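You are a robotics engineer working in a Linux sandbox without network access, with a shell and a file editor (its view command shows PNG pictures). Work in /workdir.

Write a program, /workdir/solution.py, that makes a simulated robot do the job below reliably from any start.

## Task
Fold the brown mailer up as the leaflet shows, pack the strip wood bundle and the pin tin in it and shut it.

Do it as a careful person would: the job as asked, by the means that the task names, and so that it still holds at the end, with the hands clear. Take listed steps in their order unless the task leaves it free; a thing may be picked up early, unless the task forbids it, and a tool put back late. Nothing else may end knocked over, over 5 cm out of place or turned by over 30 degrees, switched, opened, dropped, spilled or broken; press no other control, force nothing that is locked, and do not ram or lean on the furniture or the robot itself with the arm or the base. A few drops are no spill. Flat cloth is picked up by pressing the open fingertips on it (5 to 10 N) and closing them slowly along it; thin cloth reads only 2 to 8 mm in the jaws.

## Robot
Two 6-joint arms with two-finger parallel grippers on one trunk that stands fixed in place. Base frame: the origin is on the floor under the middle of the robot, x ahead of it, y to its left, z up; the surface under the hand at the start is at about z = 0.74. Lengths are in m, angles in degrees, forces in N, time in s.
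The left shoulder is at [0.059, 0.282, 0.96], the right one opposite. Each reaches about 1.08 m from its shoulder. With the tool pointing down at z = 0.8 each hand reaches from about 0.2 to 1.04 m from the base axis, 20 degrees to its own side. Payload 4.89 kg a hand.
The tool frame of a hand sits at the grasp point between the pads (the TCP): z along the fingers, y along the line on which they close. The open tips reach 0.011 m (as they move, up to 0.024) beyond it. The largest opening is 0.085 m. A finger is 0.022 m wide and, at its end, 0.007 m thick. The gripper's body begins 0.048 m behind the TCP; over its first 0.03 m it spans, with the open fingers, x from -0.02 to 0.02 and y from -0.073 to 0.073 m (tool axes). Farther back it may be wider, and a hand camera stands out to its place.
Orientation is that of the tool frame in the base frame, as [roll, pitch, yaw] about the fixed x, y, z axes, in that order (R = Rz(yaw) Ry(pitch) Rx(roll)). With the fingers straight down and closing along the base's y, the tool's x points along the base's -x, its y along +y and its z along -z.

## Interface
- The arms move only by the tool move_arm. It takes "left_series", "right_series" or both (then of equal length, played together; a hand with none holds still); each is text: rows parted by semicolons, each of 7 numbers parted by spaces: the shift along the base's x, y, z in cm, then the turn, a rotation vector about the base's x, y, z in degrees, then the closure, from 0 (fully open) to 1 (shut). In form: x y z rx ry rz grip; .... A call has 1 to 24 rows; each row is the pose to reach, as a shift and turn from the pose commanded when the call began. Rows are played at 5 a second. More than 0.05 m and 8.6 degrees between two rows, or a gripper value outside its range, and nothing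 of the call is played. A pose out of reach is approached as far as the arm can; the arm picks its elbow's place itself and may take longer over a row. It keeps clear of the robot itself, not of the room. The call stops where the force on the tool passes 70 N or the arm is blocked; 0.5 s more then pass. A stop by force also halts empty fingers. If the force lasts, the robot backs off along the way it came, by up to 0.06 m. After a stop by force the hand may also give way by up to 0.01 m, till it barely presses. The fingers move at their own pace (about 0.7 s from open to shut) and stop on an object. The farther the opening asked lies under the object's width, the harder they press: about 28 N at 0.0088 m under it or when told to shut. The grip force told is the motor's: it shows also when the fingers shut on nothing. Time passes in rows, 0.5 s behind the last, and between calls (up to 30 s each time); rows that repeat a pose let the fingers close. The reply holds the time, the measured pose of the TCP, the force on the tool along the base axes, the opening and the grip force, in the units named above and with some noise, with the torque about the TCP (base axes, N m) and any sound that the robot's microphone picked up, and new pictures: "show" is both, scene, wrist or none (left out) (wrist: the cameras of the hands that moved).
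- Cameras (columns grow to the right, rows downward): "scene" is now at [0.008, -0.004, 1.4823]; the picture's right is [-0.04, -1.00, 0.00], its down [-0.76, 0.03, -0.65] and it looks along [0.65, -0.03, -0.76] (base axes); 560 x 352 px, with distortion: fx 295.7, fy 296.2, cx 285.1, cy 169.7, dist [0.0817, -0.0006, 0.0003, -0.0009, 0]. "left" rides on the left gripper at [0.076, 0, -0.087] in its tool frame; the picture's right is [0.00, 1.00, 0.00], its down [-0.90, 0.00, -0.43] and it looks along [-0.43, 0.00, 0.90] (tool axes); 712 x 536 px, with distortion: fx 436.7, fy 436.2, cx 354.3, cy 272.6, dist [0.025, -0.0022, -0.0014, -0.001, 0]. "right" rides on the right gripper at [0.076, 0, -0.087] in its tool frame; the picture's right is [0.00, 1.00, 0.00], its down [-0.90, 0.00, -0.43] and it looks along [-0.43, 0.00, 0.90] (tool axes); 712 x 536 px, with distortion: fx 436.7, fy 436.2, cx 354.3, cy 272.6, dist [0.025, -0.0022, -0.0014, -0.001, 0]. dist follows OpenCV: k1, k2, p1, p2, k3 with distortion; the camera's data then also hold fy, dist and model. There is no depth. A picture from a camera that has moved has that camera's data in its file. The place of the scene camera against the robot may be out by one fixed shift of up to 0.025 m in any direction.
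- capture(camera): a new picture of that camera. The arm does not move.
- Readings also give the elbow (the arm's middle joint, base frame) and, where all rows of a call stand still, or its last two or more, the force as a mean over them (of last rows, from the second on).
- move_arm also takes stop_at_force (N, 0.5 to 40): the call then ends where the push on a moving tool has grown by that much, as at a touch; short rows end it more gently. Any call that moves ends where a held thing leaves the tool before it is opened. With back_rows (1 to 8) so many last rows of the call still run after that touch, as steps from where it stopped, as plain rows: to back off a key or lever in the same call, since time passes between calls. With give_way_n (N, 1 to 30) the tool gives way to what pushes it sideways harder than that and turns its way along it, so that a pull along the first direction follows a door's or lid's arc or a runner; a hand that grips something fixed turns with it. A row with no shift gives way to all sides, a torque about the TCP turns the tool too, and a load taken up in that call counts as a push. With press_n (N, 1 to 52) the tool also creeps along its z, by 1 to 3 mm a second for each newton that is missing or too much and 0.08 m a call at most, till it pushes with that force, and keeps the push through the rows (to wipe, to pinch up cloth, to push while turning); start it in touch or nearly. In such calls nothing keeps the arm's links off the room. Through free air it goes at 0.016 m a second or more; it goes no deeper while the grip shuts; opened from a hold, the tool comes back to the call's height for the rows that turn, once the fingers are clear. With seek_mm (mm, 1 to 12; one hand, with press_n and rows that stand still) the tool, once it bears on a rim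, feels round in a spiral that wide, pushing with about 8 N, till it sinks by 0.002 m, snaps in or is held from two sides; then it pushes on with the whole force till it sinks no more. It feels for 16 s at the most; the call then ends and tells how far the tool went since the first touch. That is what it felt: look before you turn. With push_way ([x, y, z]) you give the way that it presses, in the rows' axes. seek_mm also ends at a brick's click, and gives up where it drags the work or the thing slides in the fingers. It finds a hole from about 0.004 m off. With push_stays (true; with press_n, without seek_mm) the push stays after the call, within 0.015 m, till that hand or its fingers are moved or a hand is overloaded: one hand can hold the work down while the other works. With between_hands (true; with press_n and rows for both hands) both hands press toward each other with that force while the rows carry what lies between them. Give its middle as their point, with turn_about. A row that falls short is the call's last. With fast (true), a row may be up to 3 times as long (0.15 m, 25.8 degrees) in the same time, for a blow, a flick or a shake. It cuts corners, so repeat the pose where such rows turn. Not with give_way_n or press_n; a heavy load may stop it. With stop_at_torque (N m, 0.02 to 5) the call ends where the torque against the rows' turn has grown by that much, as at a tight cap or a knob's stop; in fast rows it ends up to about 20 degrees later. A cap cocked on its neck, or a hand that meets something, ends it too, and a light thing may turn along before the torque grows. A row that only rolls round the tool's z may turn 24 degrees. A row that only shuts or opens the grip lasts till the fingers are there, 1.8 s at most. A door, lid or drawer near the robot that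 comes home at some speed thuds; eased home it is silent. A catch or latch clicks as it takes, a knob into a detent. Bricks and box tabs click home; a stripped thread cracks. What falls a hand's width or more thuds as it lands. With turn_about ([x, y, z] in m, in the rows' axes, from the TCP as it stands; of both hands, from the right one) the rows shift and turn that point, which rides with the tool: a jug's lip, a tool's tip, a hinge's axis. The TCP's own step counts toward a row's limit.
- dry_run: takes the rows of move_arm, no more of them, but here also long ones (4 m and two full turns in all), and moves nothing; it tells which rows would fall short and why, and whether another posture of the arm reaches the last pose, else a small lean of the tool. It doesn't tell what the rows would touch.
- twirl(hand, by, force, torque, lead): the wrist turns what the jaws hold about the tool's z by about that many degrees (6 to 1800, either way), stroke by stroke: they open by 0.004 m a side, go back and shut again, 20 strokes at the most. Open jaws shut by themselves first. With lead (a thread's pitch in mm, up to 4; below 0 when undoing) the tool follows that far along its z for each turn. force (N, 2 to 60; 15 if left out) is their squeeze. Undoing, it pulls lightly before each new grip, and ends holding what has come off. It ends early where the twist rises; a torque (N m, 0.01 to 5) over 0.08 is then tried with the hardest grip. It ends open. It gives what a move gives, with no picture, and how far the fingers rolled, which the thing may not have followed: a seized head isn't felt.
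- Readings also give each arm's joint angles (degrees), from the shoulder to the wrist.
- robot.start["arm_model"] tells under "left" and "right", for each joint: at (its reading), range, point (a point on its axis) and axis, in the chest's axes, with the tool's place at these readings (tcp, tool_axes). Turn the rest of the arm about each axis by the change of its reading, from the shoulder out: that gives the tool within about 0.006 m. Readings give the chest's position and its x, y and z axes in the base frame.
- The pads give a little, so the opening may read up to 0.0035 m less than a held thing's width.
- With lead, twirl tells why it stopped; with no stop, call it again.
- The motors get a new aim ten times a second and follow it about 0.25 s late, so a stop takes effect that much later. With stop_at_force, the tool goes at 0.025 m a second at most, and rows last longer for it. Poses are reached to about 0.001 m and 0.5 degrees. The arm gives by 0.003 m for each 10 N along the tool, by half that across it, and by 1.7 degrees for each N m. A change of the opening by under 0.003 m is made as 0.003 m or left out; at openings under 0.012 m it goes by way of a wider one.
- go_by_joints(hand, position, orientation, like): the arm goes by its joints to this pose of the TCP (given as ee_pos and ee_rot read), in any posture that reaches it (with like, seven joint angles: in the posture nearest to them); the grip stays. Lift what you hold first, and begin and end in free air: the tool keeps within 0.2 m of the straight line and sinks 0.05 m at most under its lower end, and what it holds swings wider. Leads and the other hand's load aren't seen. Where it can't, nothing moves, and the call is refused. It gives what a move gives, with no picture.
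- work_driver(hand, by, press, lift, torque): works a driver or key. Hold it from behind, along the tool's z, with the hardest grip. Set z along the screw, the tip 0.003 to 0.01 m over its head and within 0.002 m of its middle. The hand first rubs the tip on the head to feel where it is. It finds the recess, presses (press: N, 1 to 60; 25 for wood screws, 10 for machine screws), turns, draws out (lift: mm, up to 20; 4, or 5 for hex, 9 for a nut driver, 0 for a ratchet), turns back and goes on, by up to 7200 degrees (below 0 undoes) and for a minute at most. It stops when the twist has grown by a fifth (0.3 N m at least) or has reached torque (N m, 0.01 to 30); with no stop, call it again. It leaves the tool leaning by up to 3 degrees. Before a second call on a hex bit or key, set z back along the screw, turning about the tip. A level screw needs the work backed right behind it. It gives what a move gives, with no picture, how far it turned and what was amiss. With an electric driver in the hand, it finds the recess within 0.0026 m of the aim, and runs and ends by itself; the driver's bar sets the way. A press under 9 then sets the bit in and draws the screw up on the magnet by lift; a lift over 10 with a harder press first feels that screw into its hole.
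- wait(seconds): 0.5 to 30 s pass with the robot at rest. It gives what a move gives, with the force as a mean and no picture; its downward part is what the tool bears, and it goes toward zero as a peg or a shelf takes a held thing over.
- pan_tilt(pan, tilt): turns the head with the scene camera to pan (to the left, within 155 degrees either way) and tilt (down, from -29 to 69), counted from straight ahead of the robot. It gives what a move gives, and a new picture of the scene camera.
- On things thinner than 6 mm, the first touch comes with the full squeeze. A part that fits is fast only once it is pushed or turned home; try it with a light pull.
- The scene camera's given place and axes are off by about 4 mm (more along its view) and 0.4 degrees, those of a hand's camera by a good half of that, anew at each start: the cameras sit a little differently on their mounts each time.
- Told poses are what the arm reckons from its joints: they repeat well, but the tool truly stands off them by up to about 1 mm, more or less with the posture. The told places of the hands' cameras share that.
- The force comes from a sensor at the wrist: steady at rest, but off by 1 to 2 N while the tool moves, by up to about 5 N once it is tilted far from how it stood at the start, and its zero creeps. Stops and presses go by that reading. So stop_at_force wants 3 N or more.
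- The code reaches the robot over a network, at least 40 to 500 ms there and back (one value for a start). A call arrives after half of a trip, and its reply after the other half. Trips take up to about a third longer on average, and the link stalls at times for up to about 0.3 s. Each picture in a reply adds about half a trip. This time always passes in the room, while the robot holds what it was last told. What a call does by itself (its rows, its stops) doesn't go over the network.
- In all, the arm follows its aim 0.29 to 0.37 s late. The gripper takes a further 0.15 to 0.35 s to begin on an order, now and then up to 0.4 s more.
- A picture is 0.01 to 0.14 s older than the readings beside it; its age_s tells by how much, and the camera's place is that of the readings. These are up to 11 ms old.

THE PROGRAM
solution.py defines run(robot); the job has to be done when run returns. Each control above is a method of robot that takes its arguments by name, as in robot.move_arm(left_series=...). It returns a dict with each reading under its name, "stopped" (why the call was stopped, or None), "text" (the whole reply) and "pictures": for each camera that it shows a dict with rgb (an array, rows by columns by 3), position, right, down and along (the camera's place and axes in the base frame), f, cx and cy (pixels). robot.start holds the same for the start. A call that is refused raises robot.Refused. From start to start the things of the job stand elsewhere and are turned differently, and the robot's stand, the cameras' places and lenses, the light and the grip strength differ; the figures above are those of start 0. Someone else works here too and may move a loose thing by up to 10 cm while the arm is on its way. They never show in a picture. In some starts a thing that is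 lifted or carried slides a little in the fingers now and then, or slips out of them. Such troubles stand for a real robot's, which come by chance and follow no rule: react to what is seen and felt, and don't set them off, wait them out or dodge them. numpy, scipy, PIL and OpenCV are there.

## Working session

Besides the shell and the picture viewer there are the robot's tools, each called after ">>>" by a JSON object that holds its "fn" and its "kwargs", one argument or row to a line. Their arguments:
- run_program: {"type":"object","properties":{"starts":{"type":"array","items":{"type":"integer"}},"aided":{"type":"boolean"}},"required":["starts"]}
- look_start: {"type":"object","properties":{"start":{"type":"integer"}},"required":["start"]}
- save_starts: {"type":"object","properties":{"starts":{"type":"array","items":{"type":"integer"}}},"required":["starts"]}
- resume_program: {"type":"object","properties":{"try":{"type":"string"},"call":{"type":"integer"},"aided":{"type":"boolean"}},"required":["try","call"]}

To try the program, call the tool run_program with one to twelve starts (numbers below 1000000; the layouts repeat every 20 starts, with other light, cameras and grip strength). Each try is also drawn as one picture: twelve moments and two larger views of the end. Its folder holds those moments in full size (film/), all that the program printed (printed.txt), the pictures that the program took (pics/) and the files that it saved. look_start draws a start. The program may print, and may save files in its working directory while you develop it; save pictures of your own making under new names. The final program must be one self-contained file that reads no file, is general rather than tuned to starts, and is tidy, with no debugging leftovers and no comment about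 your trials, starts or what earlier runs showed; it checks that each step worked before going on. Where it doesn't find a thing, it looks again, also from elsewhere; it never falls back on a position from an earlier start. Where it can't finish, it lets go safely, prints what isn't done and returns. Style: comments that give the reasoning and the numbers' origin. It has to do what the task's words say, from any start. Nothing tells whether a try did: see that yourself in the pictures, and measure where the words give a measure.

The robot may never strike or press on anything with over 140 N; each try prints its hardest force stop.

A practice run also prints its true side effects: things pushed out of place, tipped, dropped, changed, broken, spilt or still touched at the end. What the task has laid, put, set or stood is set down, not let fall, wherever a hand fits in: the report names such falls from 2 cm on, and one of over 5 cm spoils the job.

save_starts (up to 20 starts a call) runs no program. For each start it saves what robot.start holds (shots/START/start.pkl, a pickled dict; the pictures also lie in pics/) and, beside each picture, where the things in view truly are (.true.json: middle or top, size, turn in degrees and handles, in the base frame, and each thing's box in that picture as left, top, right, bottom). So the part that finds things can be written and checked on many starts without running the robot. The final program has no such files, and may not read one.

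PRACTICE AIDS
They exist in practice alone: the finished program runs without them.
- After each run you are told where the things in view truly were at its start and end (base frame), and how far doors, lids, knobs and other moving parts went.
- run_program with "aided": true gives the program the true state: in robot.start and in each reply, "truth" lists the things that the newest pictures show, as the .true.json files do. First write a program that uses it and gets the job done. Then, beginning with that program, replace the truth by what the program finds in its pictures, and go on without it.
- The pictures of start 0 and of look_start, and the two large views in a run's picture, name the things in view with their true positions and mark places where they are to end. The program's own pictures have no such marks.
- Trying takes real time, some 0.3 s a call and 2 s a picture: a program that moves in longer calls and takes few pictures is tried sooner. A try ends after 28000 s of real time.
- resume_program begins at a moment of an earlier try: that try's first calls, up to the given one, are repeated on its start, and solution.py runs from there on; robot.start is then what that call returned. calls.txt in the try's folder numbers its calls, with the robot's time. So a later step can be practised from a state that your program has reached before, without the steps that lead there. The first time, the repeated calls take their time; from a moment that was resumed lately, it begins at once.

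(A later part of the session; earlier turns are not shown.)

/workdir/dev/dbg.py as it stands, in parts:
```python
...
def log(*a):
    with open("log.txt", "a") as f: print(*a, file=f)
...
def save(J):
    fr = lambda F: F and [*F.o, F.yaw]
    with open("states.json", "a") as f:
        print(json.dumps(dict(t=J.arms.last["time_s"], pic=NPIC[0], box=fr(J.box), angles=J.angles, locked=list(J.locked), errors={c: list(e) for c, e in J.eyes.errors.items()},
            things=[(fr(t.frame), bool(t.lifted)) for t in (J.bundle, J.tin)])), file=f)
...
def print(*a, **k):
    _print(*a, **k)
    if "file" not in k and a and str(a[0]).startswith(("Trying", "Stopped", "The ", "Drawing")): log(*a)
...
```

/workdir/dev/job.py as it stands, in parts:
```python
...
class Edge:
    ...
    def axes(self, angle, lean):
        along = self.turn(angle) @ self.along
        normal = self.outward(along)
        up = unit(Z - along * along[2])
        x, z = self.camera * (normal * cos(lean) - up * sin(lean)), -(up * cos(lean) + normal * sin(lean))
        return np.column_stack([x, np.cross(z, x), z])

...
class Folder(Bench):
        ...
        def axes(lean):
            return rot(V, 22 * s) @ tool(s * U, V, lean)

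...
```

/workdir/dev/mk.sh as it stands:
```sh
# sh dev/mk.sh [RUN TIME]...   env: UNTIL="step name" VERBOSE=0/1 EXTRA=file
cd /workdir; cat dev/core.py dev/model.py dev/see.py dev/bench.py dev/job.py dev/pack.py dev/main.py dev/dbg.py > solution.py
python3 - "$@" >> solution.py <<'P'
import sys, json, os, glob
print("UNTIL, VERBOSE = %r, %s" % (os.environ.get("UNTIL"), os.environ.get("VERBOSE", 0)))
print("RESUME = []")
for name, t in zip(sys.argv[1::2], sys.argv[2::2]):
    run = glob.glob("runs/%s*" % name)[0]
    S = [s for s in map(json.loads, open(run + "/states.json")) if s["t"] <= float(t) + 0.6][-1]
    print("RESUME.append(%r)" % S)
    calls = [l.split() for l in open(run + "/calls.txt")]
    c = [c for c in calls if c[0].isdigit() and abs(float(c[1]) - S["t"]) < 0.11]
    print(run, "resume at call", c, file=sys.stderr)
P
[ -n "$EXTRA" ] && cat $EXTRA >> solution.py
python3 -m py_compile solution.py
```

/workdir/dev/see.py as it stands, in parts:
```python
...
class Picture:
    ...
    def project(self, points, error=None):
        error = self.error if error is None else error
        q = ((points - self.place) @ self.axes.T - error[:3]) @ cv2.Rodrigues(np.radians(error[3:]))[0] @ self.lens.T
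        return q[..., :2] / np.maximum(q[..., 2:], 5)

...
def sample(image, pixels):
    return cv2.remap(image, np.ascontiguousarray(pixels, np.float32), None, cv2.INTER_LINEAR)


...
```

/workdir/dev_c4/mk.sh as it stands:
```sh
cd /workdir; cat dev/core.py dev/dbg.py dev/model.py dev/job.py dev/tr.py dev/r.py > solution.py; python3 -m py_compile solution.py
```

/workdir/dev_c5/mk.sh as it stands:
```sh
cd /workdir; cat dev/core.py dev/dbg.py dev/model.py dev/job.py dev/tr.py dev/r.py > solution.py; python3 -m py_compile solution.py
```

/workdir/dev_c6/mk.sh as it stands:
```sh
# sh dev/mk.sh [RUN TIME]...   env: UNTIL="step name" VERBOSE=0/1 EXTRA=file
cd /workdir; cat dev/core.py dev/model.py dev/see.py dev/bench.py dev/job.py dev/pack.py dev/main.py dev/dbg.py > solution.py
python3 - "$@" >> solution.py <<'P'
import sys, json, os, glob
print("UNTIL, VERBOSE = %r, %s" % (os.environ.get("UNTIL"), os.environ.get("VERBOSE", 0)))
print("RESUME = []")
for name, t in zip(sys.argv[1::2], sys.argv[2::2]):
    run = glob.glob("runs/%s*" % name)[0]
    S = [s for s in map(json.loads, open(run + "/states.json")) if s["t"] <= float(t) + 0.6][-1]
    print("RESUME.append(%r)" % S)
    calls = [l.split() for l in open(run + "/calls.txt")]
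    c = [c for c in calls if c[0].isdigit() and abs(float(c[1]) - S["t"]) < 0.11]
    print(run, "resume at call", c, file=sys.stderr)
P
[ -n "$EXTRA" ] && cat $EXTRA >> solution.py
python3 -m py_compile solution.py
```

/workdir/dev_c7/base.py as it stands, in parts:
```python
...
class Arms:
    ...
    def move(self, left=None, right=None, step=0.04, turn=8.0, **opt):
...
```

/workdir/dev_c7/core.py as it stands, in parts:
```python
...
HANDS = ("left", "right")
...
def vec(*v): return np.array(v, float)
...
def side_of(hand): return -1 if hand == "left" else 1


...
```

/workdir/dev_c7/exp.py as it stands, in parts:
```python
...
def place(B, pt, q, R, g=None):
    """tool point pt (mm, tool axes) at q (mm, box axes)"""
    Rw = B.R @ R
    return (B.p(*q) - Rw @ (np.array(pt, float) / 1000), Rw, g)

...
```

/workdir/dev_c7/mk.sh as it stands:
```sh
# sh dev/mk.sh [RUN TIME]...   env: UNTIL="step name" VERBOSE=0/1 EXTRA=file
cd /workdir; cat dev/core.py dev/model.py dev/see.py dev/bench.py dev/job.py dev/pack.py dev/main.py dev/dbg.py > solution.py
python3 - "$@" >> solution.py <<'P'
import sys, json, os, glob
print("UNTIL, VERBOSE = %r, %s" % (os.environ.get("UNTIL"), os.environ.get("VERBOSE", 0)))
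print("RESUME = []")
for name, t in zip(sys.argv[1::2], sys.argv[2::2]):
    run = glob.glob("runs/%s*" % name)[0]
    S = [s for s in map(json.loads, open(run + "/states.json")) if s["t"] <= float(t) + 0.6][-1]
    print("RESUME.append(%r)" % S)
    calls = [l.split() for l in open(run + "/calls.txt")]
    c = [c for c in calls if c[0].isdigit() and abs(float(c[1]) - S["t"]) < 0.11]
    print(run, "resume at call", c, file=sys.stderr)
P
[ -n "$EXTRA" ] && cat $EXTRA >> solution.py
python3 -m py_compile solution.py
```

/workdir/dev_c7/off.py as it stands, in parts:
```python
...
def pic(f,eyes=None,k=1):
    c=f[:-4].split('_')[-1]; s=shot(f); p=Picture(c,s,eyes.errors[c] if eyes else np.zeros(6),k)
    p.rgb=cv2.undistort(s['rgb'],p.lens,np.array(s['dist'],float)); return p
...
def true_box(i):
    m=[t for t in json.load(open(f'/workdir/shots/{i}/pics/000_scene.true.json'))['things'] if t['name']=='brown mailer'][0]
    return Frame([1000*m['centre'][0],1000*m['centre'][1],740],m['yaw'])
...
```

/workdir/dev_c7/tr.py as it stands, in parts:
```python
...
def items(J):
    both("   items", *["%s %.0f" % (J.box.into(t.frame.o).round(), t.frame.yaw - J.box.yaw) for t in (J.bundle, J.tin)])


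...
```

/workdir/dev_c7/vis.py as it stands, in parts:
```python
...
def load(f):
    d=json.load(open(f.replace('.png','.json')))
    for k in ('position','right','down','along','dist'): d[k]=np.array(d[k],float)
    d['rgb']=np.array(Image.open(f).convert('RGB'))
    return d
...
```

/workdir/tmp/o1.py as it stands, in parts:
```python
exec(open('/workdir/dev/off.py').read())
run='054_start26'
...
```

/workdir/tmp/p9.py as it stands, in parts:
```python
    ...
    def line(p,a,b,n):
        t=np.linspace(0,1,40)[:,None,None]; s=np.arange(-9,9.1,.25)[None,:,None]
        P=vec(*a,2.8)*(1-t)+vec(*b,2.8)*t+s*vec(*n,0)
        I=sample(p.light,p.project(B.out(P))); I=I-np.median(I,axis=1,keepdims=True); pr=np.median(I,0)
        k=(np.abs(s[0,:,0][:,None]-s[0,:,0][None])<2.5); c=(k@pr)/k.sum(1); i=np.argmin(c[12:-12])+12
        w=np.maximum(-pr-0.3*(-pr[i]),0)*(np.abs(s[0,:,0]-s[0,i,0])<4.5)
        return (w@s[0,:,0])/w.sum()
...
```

View /workdir/tmp/a.png

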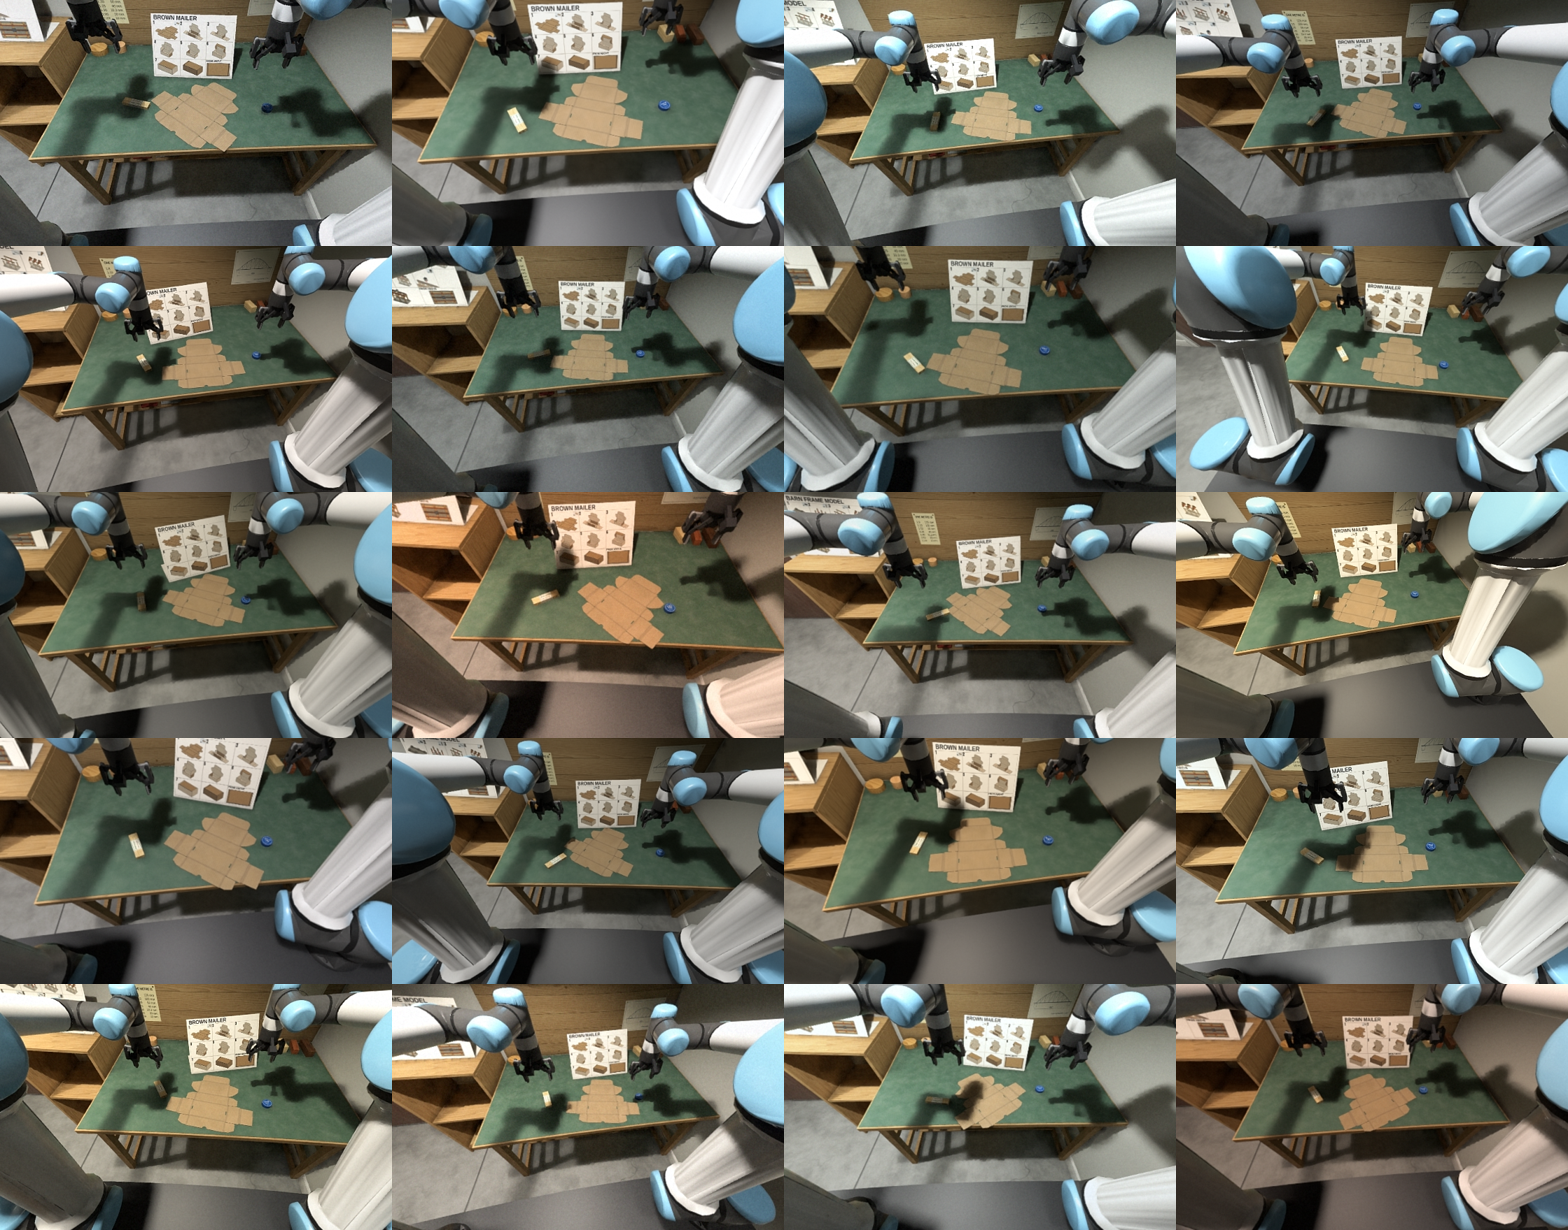

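```bash
cd /workdir && grep -E " (23[6-9]|24[0-4])\.[0-9] s" runs/057_start28/calls.txt; cat > dev/x2.py <<'E'
def run(robot):
    print({k: v for k, v in robot.start.items() if k.startswith(("right", "left_j", "left_el"))})
    print(robot.start["text"][-900:])
    robot.pan_tilt(pan=-55, tilt=45)
E
EXTRA=dev/x2.py sh dev/mk.sh
```

```text
125 237.3 s move_arm
126 238.8 s move_arm
127 238.9 s capture
128 242.8 s move_arm
129 243.8 s move_arm
```

>>> {"fn": "resume_program", "kwargs": {
  "try": "057_start28",
  "call": 128
}}

```text
start 28: the program ran to its end; ended at 245 s after 1 calls; force stops 0; side effects: mailer is still touched; picture: runs/058_start28/film.png
truly, at the start (base frame, m): brown mailer middle [0.645, -0.105, 0.741], turned -117.0 degrees; strip wood bundle middle [0.702, 0.224, 0.749], turned 10.0 degrees; brown mailer inside top [0.648, -0.107, 0.743], turned -117.0 degrees; pin tin middle [0.649, -0.343, 0.749], turned -117.0 degrees; brown mailer right lid wing middle [0.742, -0.273, 0.741], turned to 0.0 degrees (shut 90.0, open 0.0); brown mailer right back ear middle [0.665, -0.244, 0.741], turned to 0.0 degrees (shut 90.0, open 0.0); brown mailer right inner wall middle [0.558, -0.277, 0.741], turned to -0.0 degrees (shut 90.0, open 0.0); brown mailer left front ear middle [0.624, 0.034, 0.741], turned to -0.0 degrees (shut 90.0, open 0.0); brown mailer right wall top middle [0.572, -0.248, 0.741], turned to -0.0 degrees (shut 90.0, open 0.0); brown mailer right outer wall middle [0.588, -0.218, 0.741], turned to -0.0 degrees (shut 90.0, open 0.0); brown mailer left inner wall middle [0.732, 0.068, 0.741], turned to -0.0 degrees (shut 90.0, open 0.0); brown mailer left wall top middle [0.717, 0.038, 0.741], turned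 to -0.0 degrees (shut 90.0, open 0.0); brown mailer left outer wall middle [0.702, 0.008, 0.741], turned to -0.0 degrees (shut 90.0, open 0.0); brown mailer front wall middle [0.572, -0.068, 0.741], turned to 0.0 degrees (shut 90.0, open 0.0); brown mailer lid middle [0.79, -0.178, 0.741], turned to -0.0 degrees (shut 90.0, open 0.0); brown mailer tuck flap middle [0.858, -0.212, 0.741], turned to -0.0 degrees (shut 90.0, open 0.0)
truly, at the end (base frame, m): brown mailer middle [0.612, -0.107, 0.741], turned -90.0 degrees; strip wood bundle middle [0.702, 0.261, 0.749], turned 10.0 degrees; brown mailer inside top [0.616, -0.107, 0.743], turned -90.0 degrees; brown mailer left front ear middle [0.578, -0.011, 0.774], turned to 82.5 degrees (shut 90.0, open 0.0); brown mailer left back ear middle [0.647, -0.014, 0.774], turned to 88.6 degrees (shut 90.0, open 0.0); brown mailer front wall middle [0.555, -0.107, 0.771], turned to 80.0 degrees (shut 90.0, open 0.0); brown mailer left outer wall middle [0.613, 0.02, 0.742], turned to 0.0 degrees (shut 90.0, open 0.0); brown mailer back wall middle [0.669, -0.107, 0.772], turned to 79.7 degrees (shut 90.0, open 0.0); brown mailer left wall top middle [0.613, 0.053, 0.742], turned to -0.0 degrees (shut 90.0, open 0.0); brown mailer lid middle [0.71, -0.108, 0.837], turned to -34.2 degrees (shut 90.0, open 0.0); brown mailer left lid wing middle [0.71, -0.001, 0.837], turned to 0.0 degrees (shut 90.0, open 0.0); brown mailer left inner wall middle [0.613, 0.086, 0.742], turned to -0.0 degrees (shut 90.0, open 0.0); brown mailer right front ear middle [0.541, -0.216, 0.768], turned to -39.2 degrees (shut 90.0, open 0.0); brown mailer right back ear middle [0.682, -0.218, 0.768], turned to -37.8 degrees (shut 90.0, open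 0.0); brown mailer right outer wall middle [0.611, -0.233, 0.742], turned to 0.0 degrees (shut 90.0, open 0.0); brown mailer right inner wall middle [0.611, -0.3, 0.742], turned to -0.0 degrees (shut 90.0, open 0.0)
truly, parts that move: brown mailer right lid wing turns from 90 (shut) to 0 (open) degrees: 0 at the start, -2.5 to 6.4 on the way, 1.3 at the end; brown mailer right back ear turns from 90 (shut) to 0 (open) degrees: 0 at the start, -78 to 0 on the way, -37.8 at the end; brown mailer right inner wall turns from 90 (shut) to 0 (open) degrees: -0 at the start, -0 to -0 on the way, -0 at the end; brown mailer left front ear turns from 90 (shut) to 0 (open) degrees: -0 at the start, -76.8 to 159.4 on the way, 82.5 at the end; brown mailer right wall top turns from 90 (shut) to 0 (open) degrees: -0 at the start, -0 to -0 on the way, -0 at the end; brown mailer right outer wall turns from 90 (shut) to 0 (open) degrees: -0 at the start, -0 to 0.1 on the way, 0 at the end; brown mailer left inner wall turns from 90 (shut) to 0 (open) degrees: -0 at the start, -0 to -0 on the way, -0 at the end; brown mailer left wall top turns from 90 (shut) to 0 (open) degrees: -0 at the start, -0 to -0 on the way, -0 at the end
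{'left_joint angles': [26.6, 44.3, 0.0, 89.0, 138.5, 79.4, -63.3], 'left_elbow': [0.322, 0.2811, 1.264], 'right_ee_pos': [0.5012, -0.285, 0.8904], 'right_ee_rot': [138.1, -0.2, 174.6], 'right_contact_force': [0.5, -0.8, -1.0], 'right_torque': [0.16, 0.07, 0.07], 'right_opening': 0.0, 'right_finger_force': 25.8, 'right_joint angles': [-21.8, 5.8, 0.0, 131.4, 122.7, 50.2, -21.6], 'right_elbow': [0.1029, -0.43, 1.383], "right joints allow a turn about the tool's z of": [190.0, -150.0]}
e_rot: [180.0, 11.8, 89.7]
left_contact_force: [-2.4, 0.0, 4.4]
left_torque: [0.03, -0.08, 0.05]
left_opening: 0.0
left_finger_force: 22.1
left_joint angles: [26.6, 44.3, 0.0, 89.0, 138.5, 79.4, -63.3]
left_elbow: [0.322, 0.2811, 1.264]
right_ee_pos: [0.5012, -0.285, 0.8904]
right_ee_rot: [138.1, -0.2, 174.6]
right_contact_force: [0.5, -0.8, -1.0]
right_torque: [0.16, 0.07, 0.07]
right_opening: 0.0
right_finger_force: 25.8
right_joint angles: [-21.8, 5.8, 0.0, 131.4, 122.7, 50.2, -21.6]
right_elbow: [0.1029, -0.43, 1.383]
right joints allow a turn about the tool's z of: [190.0, -150.0]
the right forearm leant on something, up to 45 N
chest position: [-0.0003, 0.0003, 0.96]
chest axes: [[1.0, 0.0, 0.0004], [0.0, 1.0, -0.0005], [-0.0004, 0.0005, 1.0]]
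head pan, tilt: [-4.0, 49.5]
stops so far: 1
stopped in row 16 (right hand): the arm was blocked; the commanded pose is now the measured one
```

```bash
cd /workdir; ls runs/058_start28/pics runs/058_start28/film | tail -22; cat $(ls runs/058_start28/pics/*scene.json | tail -1); python3 -c "
import pickle; m=pickle.load(open('shots/0/start.pkl','rb'))['arm_model']['right']; print(m)"
```

```text
runs/058_start28/film:
00_0s.png
01_16s.png
02_33s.png
03_48s.png
04_64s.png
05_85s.png
06_107s.png
07_131s.png
08_157s.png
09_179s.png
10_218s.png
11_245s.png

runs/058_start28/pics:
159_scene.json
159_scene.png
{"position": [-0.0287, -0.081, 1.4905], "right": [-0.8185, -0.5745, 0.0003], "down": [-0.4064, 0.5785, -0.7072], "along": [0.4061, -0.579, -0.707], "f": 225.9, "cx": 285.1, "cy": 169.7, "fy": 226.3, "dist": [0.0817, -0.0006, 0.0003, -0.0009, 0], "model": "radial", "age_s": 0.053}{'at': [2.23, 2.95, 0.0, 99.7, 102.65, 89.97, 2.22], 'range': [[-170.0, 170.0], [-95.0, 112.0], [0.0, 0.0], [2.0, 164.0], [-66.0, 273.0], [-170.0, 170.0], [-175.0, 175.0]], 'point': [[0.06, -0.42, 0.0], [0.0546, -0.2821, 0.0], [0.0546, -0.2821, 0.0], [0.0816, -0.4122, 0.4244], [0.4638, -0.3973, 0.3386], [0.4588, -0.2704, 0.3386], [0.5588, -0.2665, 0.2386]], 'axis': [[0.0, 0.0, 1.0], [-0.0389, 0.9992, 0.0], [0.0, 0.0, 0.0], [-0.0389, 0.9992, 0.0], [0.0389, -0.9992, 0.0], [-0.9992, -0.0389, -0.0001], [0.0001, 0.0005, -1.0]], 'slides': [False, False, False, False, False, False, False], 'tcp': [0.5588, -0.2664, 0.0966], 'tool_axes': [[-1.0, -0.0001, -0.0001], [-0.0001, 1.0, 0.0005], [0.0001, 0.0005, -1.0]]}
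```

View /workdir/runs/058_start28/film.png

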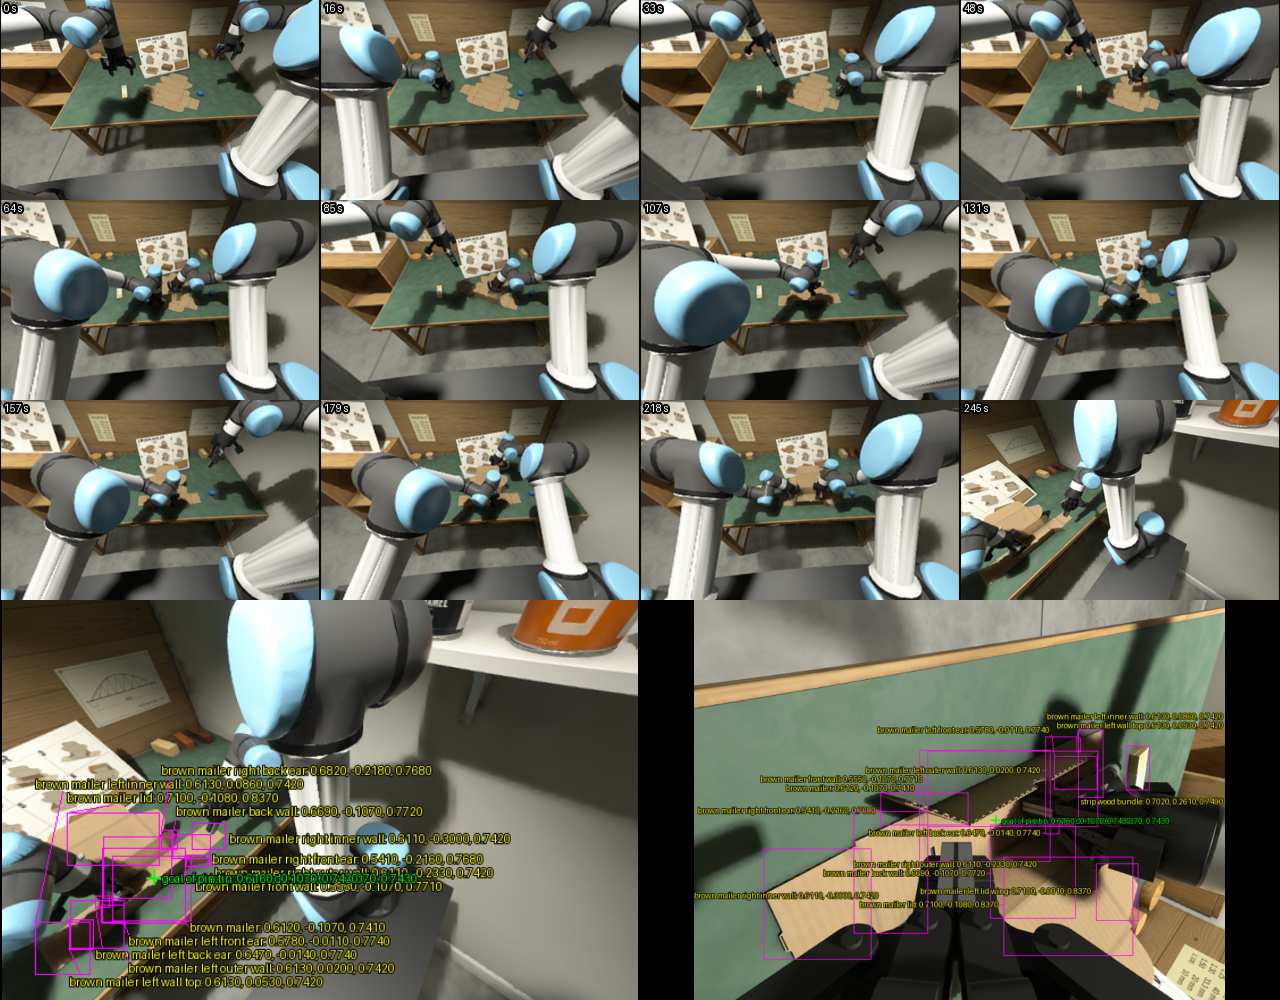

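```bash
cd /workdir && cat > tmp/o2.py <<'E'
exec(open('/workdir/dev/off.py').read())
p=pic('/workdir/runs/058_start28/pics/159_scene.png')
im=cv2.resize((255*(p.rgb/255)**.7).astype(np.uint8),None,fx=2.5,fy=2.5,interpolation=cv2.INTER_CUBIC)
for x in range(0,560,40): cv2.putText(im,str(x),(int(x*2.5),12),0,.4,(255,255,0)); cv2.line(im,(int(x*2.5),0),(int(x*2.5),5),(255,255,0))
for y in range(0,352,40): cv2.putText(im,str(y),(0,int(y*2.5)),0,.4,(255,255,0))
Image.fromarray(im).save('/workdir/tmp/a.png')
E
python3 tmp/o2.py
```

```text
(no output)
```

View /workdir/tmp/a.png

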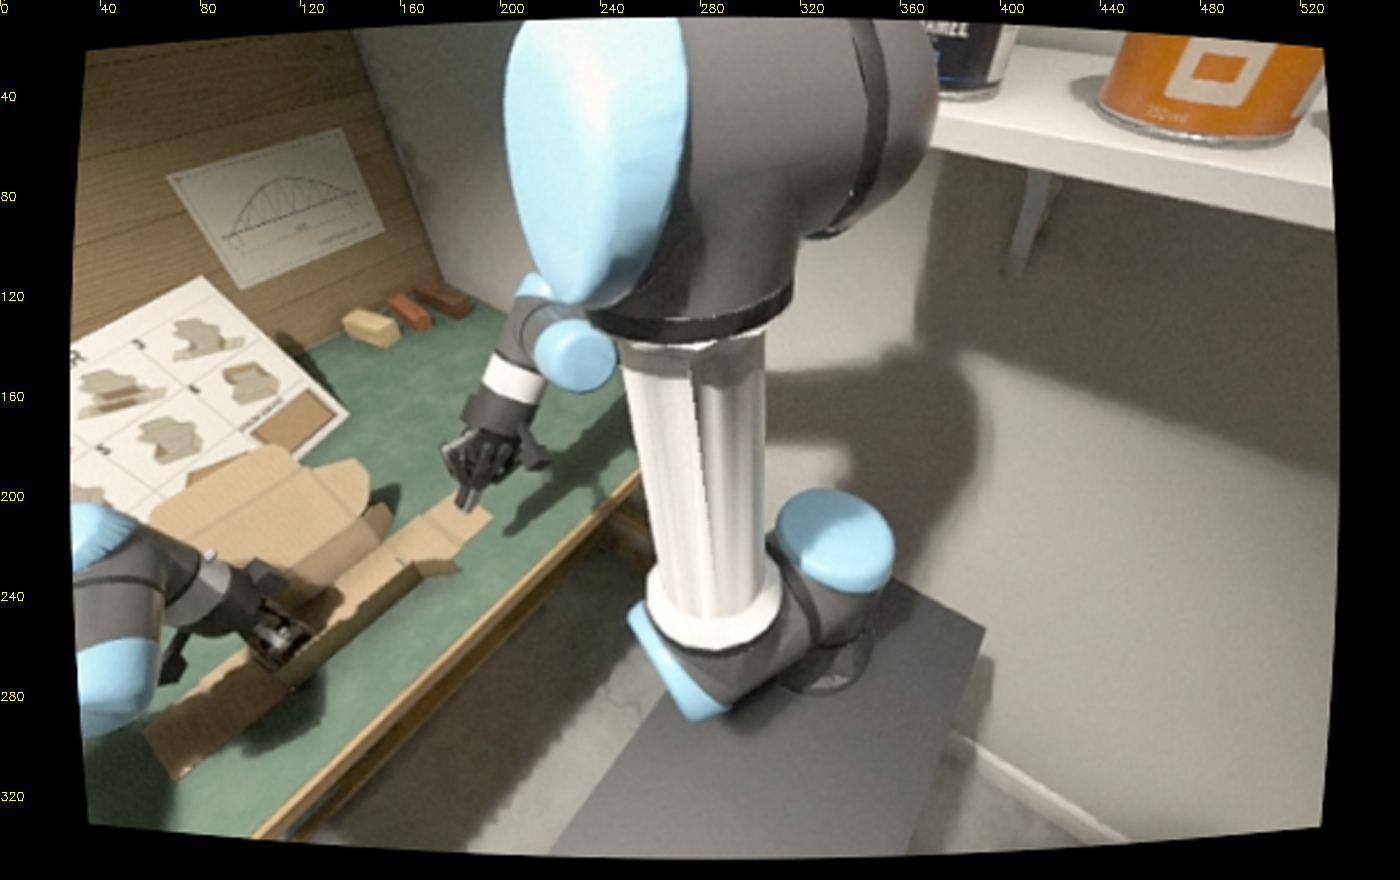

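```bash
cd /workdir && cat > tmp/o3.py <<'E'
exec(open('/workdir/dev/off.py').read())
p=pic('/workdir/runs/058_start28/pics/159_scene.png')
def ray(x,y): return np.array([x/2.5,y/2.5,1])@np.linalg.inv(p.lens).T@p.axes
def atz(x,y,z): r=ray(x,y); return (p.place+r*(z-p.place[2])/r[2]).round()
def aty(x,y,Y): r=ray(x,y); return (p.place+r*(Y-p.place[1])/r[1]).round()
print('baseboard foot',atz(948,750,0),atz(1085,840,0),'table back right',atz(445,283,740),atz(503,313,740),'front edge',atz(640,470,740),atz(255,835,740))
for Y in (-720,-750,-780): print(Y,'shelf back',aty(1018,44,Y),aty(1120,55,Y),'bracket',aty(1015,275,Y))
for Y in (-480,-500,-520,-550): print(Y,'front top',aty(940,118,Y),aty(1330,188,Y),'front bottom',aty(935,150,Y),aty(1330,230,Y))
print('tin', np.linalg.norm(ray(1100,105)/np.dot(ray(1100,105),p.axes[2])-ray(1305,120)))
# table's right end / front edge in each layout
for i in range(20):
    q=pic(f'/workdir/shots/{i}/pics/000_scene.png'); B=true_box(i)
    G=np.dstack(np.meshgrid(np.arange(250,1250,5),np.arange(-1200,1000,5))).astype(float)
    pix=q.project(np.dstack([G,np.full(G.shape[:2],740.)])); rgb=sample(q.rgb,pix).astype(float)+6
    tab=np.median(rgb[(np.abs(G[...,1]-B.o[1]+330)<40)&(np.abs(G[...,0]-B.o[0])<100)],axis=0)
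    c=np.log(rgb/tab); gr=(c[...,1]-(c[...,0]+c[...,2])/2>-0.09)&(rgb.sum(2)>40)
    xs=(G[0,:,0]>B.o[0]+60)&(G[0,:,0]<B.o[0]+330); col=gr[:,xs].mean(1); ys=G[:,0,1][col>.6]
    print(i,B.o[:2],round(B.yaw),'table y',ys.min(),ys.max(), 'rel',ys.min()-B.o[1])
E
python3 tmp/o3.py
```

```text
baseboard foot [-255. -730.    0.] [-554. -728.    0.] table back right [1238. -719.  740.] [1015. -714.  740.] front edge [ 441. -531.  740.] [447. 108. 740.]
-720 shelf back [  90. -720. 1375.] [   9. -720. 1376.] bracket [  18. -720. 1171.]
-750 shelf back [  95. -750. 1369.] [  11. -750. 1371.] bracket [  20. -750. 1156.]
-780 shelf back [ 101. -780. 1364.] [  13. -780. 1365.] bracket [  22. -780. 1141.]
-480 front top [  77. -480. 1375.] [-117. -480. 1377.] front bottom [  75. -480. 1357.] [-128. -480. 1359.]
-500 front top [  82. -500. 1370.] [-121. -500. 1372.] front bottom [  80. -500. 1350.] [-133. -500. 1352.]
-520 front top [  87. -520. 1364.] [-125. -520. 1366.] front bottom [  85. -520. 1343.] [-138. -520. 1346.]
-550 front top [  95. -550. 1355.] [-132. -550. 1357.] front bottom [  93. -550. 1333.] [-145. -550. 1336.]
tin 0.36397830549723387
0 [615.   1.] -133 table y -735.0 630.0 rel -736.0
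1 [487. -27.] -107 table y -740.0 620.0 rel -713.0
2 [ 632. -118.] -107 table y -805.0 765.0 rel -687.0
3 [637. -11.] -114 table y -735.0 935.0 rel -724.0
4 [ 635. -137.] -92 table y -815.0 750.0 rel -678.0
5 [632. -63.] -102 table y -790.0 685.0 rel -727.0
6 [479.  11.] -108 table y -895.0 615.0 rel -906.0
7 [534. -75.] -94 table y -750.0 610.0 rel -675.0
8 [ 645. -105.] -117 table y -735.0 810.0 rel -630.0
9 [499. -92.] -131 table y -755.0 610.0 rel -663.0
10 [698.  56.] -131 table y -740.0 990.0 rel -796.0
11 [550.  -4.] -115 table y -760.0 850.0 rel -756.0
12 [ 428. -107.] -125 table y -780.0 580.0 rel -673.0
13 [592. -23.] -120 table y -775.0 930.0 rel -752.0
14 [428. -46.] -94 table y -800.0 565.0 rel -754.0
15 [538. -83.] -93 table y -720.0 820.0 rel -637.0
16 [538. -11.] -100 table y -735.0 855.0 rel -724.0
17 [ 595. -174.] -100 table y -820.0 750.0 rel -646.0
18 [580. -63.] -55 table y -740.0 805.0 rel -677.0
19 [527. -79.] -65 table y -720.0 625.0 rel -641.0
```

```bash
cd /workdir; cat dev/fake.py; cat > dev/x2.py <<'E'
def run(robot):
    A = Arms(robot)
    A.move({h: [(vec(830, -200 * side_of(h), 960), A.aim[h][1], 85)] for h in HANDS})
    for pan, tilt in ((-70, 10), (-110, 10), (70, 20), (0, -5)):
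        robot.pan_tilt(pan=pan, tilt=tilt)
E
EXTRA=dev/x2.py sh dev/mk.sh
```

```text
# offline replay of Job code on all layouts: reach, joint limits, arm clearance
exec(open('/workdir/dev/chk.py').read())
def rep(*a, **k): pass
def DEBUG_call(*a): pass
import builtins
_src=open('/workdir/dev/job.py').read().replace('log(','(lambda *a: 0)(')
exec(_src)
class FakeArms(Arms):
    def __init__(self):
        self.aim={h:(fk(h,vec(*AM[h]['at']))[0],fk(h,vec(*AM[h]['at']))[1]) for h in HANDS}
        self.opening={h:85. for h in HANDS}; self.carrying=False; self.log=[]; self.tag=''
        self.last={h+'_finger_force':0 for h in HANDS}
    def pose(self,h): return self.aim[h]
    def force(self,h): return np.zeros(3)
    def gap(self,h): return self.opening[h]
    def play(self,plans,free,options):
        for i in range(len(next(iter(plans.values())))):
            for h,rows in plans.items():
                p,R,self.opening[h]=rows[i]; self.aim[h]=p,R
            self.log.append((self.tag,{h:(*self.aim[h],self.opening[h]) for h in HANDS},tuple(plans)))
    def touch(self,h,way,most,force=3):
        self.go(h,[self.shifted(h,unit(way)*most*.56)]); return True
def fakejob(B):
    J=Job.__new__(Job); J.arms=FakeArms(); J.box=B; J.angles={}; return J
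def wrist_margin(h,q):
    return q[3]
def check(script,which=range(20),every=2):
    worst={}
    for i,B in layouts():
        if i not in which: continue
        J=fakejob(B); J.arms.tag='park'; J.park(*HANDS); script(J)
        q={h:vec(*AM[h]['at']) for h in HANDS}; C={h:caps(h,q[h]) for h in HANDS}
        for k,(tag,poses,moved) in enumerate(J.arms.log):
            if k%every and k+1<len(J.arms.log) and J.arms.log[k+1][2]==moved: continue
            W=worst.setdefault(tag,{})
            def note(key,val): W.setdefault(key,{}); W[key][i]=min(W[key].get(i,1e9),val)
            for h in moved:
                qq,ok=ik(h,*poses[h][:2],q[h])
                if not ok: note('elbow',-1); continue
                q[h]=qq; C[h]=caps(h,qq); rg=np.array(AM[h]['range'])
                note('elbow',abs(qq[3])); note('limit',np.minimum(qq-rg[:,0],rg[:,1]-qq)[[0,1,4,5,6]].min())
                note('sing',math.degrees(math.asin(abs(sin(qq[5])))))
                note('low',min(min(a[2],b[2])-r for a,b,r in C[h][:4])-740)
            note('arms',capd(C['left'],C['right']))
    for tag,W in worst.items():
        print('%-12s'%tag,' '.join('%s %s'%(k,','.join('%.0f@%d'%(v,i) for i,v in sorted(d.items(),key=lambda x:x[1])[:3 if k=='elbow' else 1])) for k,d in W.items()))
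def worker(J):
    return min(HANDS,key=lambda h:np.linalg.norm(J.box.out(vec(112*side_of(h),196,0))[:2]-vec(60,-420*side_of(h))))
```

>>> {"fn": "run_program", "kwargs": {
  "starts": [8],
  "aided": true
}}

```text
start 8: the program crashed; ended at 2 s after 1 calls; force stops 0; side effects: none; picture: runs/059_start8/film.png
truly, at the start (base frame, m): brown mailer middle [0.645, -0.105, 0.741], turned -117.0 degrees; strip wood bundle middle [0.702, 0.224, 0.749], turned 10.0 degrees; brown mailer inside top [0.648, -0.107, 0.743], turned -117.0 degrees; pin tin middle [0.649, -0.343, 0.749], turned -117.0 degrees; brown mailer right inner wall middle [0.558, -0.277, 0.741], turned to -0.0 degrees (shut 90.0, open 0.0); brown mailer right wall top middle [0.572, -0.248, 0.741], turned to -0.0 degrees (shut 90.0, open 0.0); brown mailer right outer wall middle [0.588, -0.218, 0.741], turned to -0.0 degrees (shut 90.0, open 0.0); brown mailer right back ear middle [0.665, -0.244, 0.741], turned to 0.0 degrees (shut 90.0, open 0.0); brown mailer left inner wall middle [0.732, 0.068, 0.741], turned to -0.0 degrees (shut 90.0, open 0.0); brown mailer left wall top middle [0.717, 0.038, 0.741], turned to -0.0 degrees (shut 90.0, open 0.0); brown mailer right front ear middle [0.521, -0.171, 0.741], turned to -0.0 degrees (shut 90.0, open 0.0); brown mailer left front ear middle [0.624, 0.034, 0.741], turned to -0.0 degrees (shut 90.0, open 0.0); brown mailer right lid wing middle [0.742, -0.273, 0.741], turned to 0.0 degrees (shut 90.0, open 0.0); brown mailer left outer wall middle [0.702, 0.008, 0.741], turned to -0.0 degrees (shut 90.0, open 0.0); brown mailer back wall middle [0.718, -0.142, 0.741], turned to -0.0 degrees (shut 90.0, open 0.0);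 brown mailer front wall middle [0.572, -0.068, 0.741], turned to 0.0 degrees (shut 90.0, open 0.0)
truly, at the end (base frame, m): brown mailer middle [0.645, -0.105, 0.741], turned -117.0 degrees; strip wood bundle middle [0.702, 0.224, 0.749], turned 10.0 degrees; brown mailer inside top [0.648, -0.107, 0.743], turned -117.0 degrees; pin tin middle [0.649, -0.343, 0.749], turned -117.0 degrees; brown mailer tuck flap middle [0.858, -0.212, 0.741], turned to -0.0 degrees (shut 90.0, open 0.0); brown mailer lid middle [0.79, -0.178, 0.741], turned to -0.0 degrees (shut 90.0, open 0.0); leaflet middle [1.002, -0.099, 0.873], turned -73.0 degrees; brown mailer right lid wing middle [0.742, -0.273, 0.741], turned to 0.0 degrees (shut 90.0, open 0.0); brown mailer left lid wing middle [0.838, -0.083, 0.741], turned to 0.0 degrees (shut 90.0, open 0.0); brown mailer back wall middle [0.718, -0.142, 0.741], turned to -0.0 degrees (shut 90.0, open 0.0); brown mailer left inner wall middle [0.732, 0.068, 0.741], turned to -0.0 degrees (shut 90.0, open 0.0); brown mailer right back ear middle [0.665, -0.244, 0.741], turned to 0.0 degrees (shut 90.0, open 0.0); brown mailer left back ear middle [0.768, -0.038, 0.741], turned to 0.0 degrees (shut 90.0, open 0.0); brown mailer left wall top middle [0.717, 0.038, 0.741], turned to -0.0 degrees (shut 90.0, open 0.0); brown mailer left outer wall middle [0.702, 0.008, 0.741], turned to -0.0 degrees (shut 90.0, open 0.0); brown mailer right outer wall middle [0.588, -0.218, 0.741], turned to -0.0 degrees (shut 90.0, open 0.0)
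truly, parts that move: brown mailer right inner wall turns from 90 (shut) to 0 (open) degrees: -0 at the start, -0 to -0 on the way, -0 at the end; brown mailer right wall top turns from 90 (shut) to 0 (open) degrees: -0 at the start, -0 to -0 on the way, -0 at the end; brown mailer right outer wall turns from 90 (shut) to 0 (open) degrees: -0 at the start, -0 to -0 on the way, -0 at the end; brown mailer right back ear turns from 90 (shut) to 0 (open) degrees: 0 at the start, 0 to 0 on the way, 0 at the end; brown mailer left inner wall turns from 90 (shut) to 0 (open) degrees: -0 at the start, -0 to -0 on the way, -0 at the end; brown mailer left wall top turns from 90 (shut) to 0 (open) degrees: -0 at the start, -0 to -0 on the way, -0 at the end; brown mailer right front ear turns from 90 (shut) to 0 (open) degrees: -0 at the start, -0 to -0 on the way, -0 at the end; brown mailer left front ear turns from 90 (shut) to 0 (open) degrees: -0 at the start, -0 to -0 on the way, -0 at the end
Traceback (most recent call last):
  File "solution.py", line 1303, in run
    A.move({h: [(vec(830, -200 * side_of(h), 960), A.aim[h][1], 85)] for h in HANDS})
    ~~~~~~^^^^^^^^^^^^^^^^^^^^^^^^^^^^^^^^^^^^^^^^^^^^^^^^^^^^^^^^^^^^^^^^^^^^^^^^^^^
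  File "solution.py", line 126, in move
    stopped = self.play({h: rows[:done] for h, rows in plans.items()}, free and done == n, options)
  File "solution.py", line 1222, in play
    B = JOB[0].box or BASE
        ^^^^^^^^^^
AttributeError: 'NoneType' object has no attribute 'box'
```

```bash
cd /workdir && sed -i 's/A = Arms(robot)/A = Job(robot).arms/' dev/x2.py && EXTRA=dev/x2.py sh dev/mk.sh
```

```text
(no output)
```

>>> {"fn": "run_program", "kwargs": {
  "starts": [8],
  "aided": true
}}

```text
start 8: the program ran to its end; ended at 12 s after 5 calls; force stops 0; side effects: none; picture: runs/060_start8/film.png
truly, at the start (base frame, m): brown mailer middle [0.645, -0.105, 0.741], turned -117.0 degrees; strip wood bundle middle [0.702, 0.224, 0.749], turned 10.0 degrees; brown mailer inside top [0.648, -0.107, 0.743], turned -117.0 degrees; pin tin middle [0.649, -0.343, 0.749], turned -117.0 degrees; brown mailer right inner wall middle [0.558, -0.277, 0.741], turned to -0.0 degrees (shut 90.0, open 0.0); brown mailer right wall top middle [0.572, -0.248, 0.741], turned to -0.0 degrees (shut 90.0, open 0.0); brown mailer right outer wall middle [0.588, -0.218, 0.741], turned to -0.0 degrees (shut 90.0, open 0.0); brown mailer right back ear middle [0.665, -0.244, 0.741], turned to 0.0 degrees (shut 90.0, open 0.0); brown mailer left inner wall middle [0.732, 0.068, 0.741], turned to -0.0 degrees (shut 90.0, open 0.0); brown mailer left wall top middle [0.717, 0.038, 0.741], turned to -0.0 degrees (shut 90.0, open 0.0); brown mailer right front ear middle [0.521, -0.171, 0.741], turned to -0.0 degrees (shut 90.0, open 0.0); brown mailer left front ear middle [0.624, 0.034, 0.741], turned to -0.0 degrees (shut 90.0, open 0.0); brown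 mailer right lid wing middle [0.742, -0.273, 0.741], turned to 0.0 degrees (shut 90.0, open 0.0); brown mailer left outer wall middle [0.702, 0.008, 0.741], turned to -0.0 degrees (shut 90.0, open 0.0); brown mailer back wall middle [0.718, -0.142, 0.741], turned to -0.0 degrees (shut 90.0, open 0.0); brown mailer front wall middle [0.572, -0.068, 0.741], turned to 0.0 degrees (shut 90.0, open 0.0)
truly, at the end (base frame, m): brown mailer middle [0.645, -0.105, 0.741], turned -117.0 degrees; strip wood bundle middle [0.702, 0.224, 0.749], turned 10.0 degrees; brown mailer tuck flap middle [0.858, -0.212, 0.741], turned to -0.0 degrees (shut 90.0, open 0.0); brown mailer lid middle [0.79, -0.178, 0.741], turned to -0.0 degrees (shut 90.0, open 0.0); leaflet middle [1.002, -0.099, 0.873], turned -73.0 degrees; brown mailer right lid wing middle [0.742, -0.273, 0.741], turned to 0.0 degrees (shut 90.0, open 0.0); brown mailer left lid wing middle [0.838, -0.083, 0.741], turned to 0.0 degrees (shut 90.0, open 0.0); brown mailer back wall middle [0.718, -0.142, 0.741], turned to -0.0 degrees (shut 90.0, open 0.0); brown mailer left inner wall middle [0.732, 0.068, 0.741], turned to -0.0 degrees (shut 90.0, open 0.0); brown mailer left back ear middle [0.768, -0.038, 0.741], turned to 0.0 degrees (shut 90.0, open 0.0); brown mailer left wall top middle [0.717, 0.038, 0.741], turned to -0.0 degrees (shut 90.0, open 0.0); brown mailer left outer wall middle [0.702, 0.008, 0.741], turned to -0.0 degrees (shut 90.0, open 0.0); brown mailer left front ear middle [0.624, 0.034, 0.741], turned to -0.0 degrees (shut 90.0, open 0.0); brown mailer front wall middle [0.572, -0.068, 0.741], turned to 0.0 degrees (shut 90.0, open 0.0)
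truly, parts that move: brown mailer right inner wall turns from 90 (shut) to 0 (open) degrees: -0 at the start, -0 to -0 on the way, -0 at the end; brown mailer right wall top turns from 90 (shut) to 0 (open) degrees: -0 at the start, -0 to -0 on the way, -0 at the end; brown mailer right outer wall turns from 90 (shut) to 0 (open) degrees: -0 at the start, -0 to -0 on the way, -0 at the end; brown mailer right back ear turns from 90 (shut) to 0 (open) degrees: 0 at the start, 0 to 0 on the way, 0 at the end; brown mailer left inner wall turns from 90 (shut) to 0 (open) degrees: -0 at the start, -0 to -0 on the way, -0 at the end; brown mailer left wall top turns from 90 (shut) to 0 (open) degrees: -0 at the start, -0 to -0 on the way, -0 at the end; brown mailer right front ear turns from 90 (shut) to 0 (open) degrees: -0 at the start, -0 to -0 on the way, -0 at the end; brown mailer left front ear turns from 90 (shut) to 0 (open) degrees: -0 at the start, -0 to -0 on the way, -0 at the end
```

```bash
cd /workdir && ls runs/060_start8/pics/*.png && cat > tmp/o2.py <<'E'
exec(open('/workdir/dev/off.py').read())
ims=[]
for f in sorted(glob.glob('/workdir/runs/060_start8/pics/*scene.png'))[-4:]:
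    p=pic(f); ims.append(cv2.resize((255*(p.rgb/255)**.7).astype(np.uint8),None,fx=1.5,fy=1.5,interpolation=cv2.INTER_CUBIC))
Image.fromarray(np.vstack([np.hstack(ims[:2]),np.hstack(ims[2:])])).save('/workdir/tmp/a.png')
E
python3 tmp/o2.py
```

```text
runs/060_start8/pics/000_left.png
runs/060_start8/pics/000_right.png
runs/060_start8/pics/000_scene.png
runs/060_start8/pics/002_scene.png
runs/060_start8/pics/003_scene.png
runs/060_start8/pics/004_scene.png
runs/060_start8/pics/005_scene.png
```

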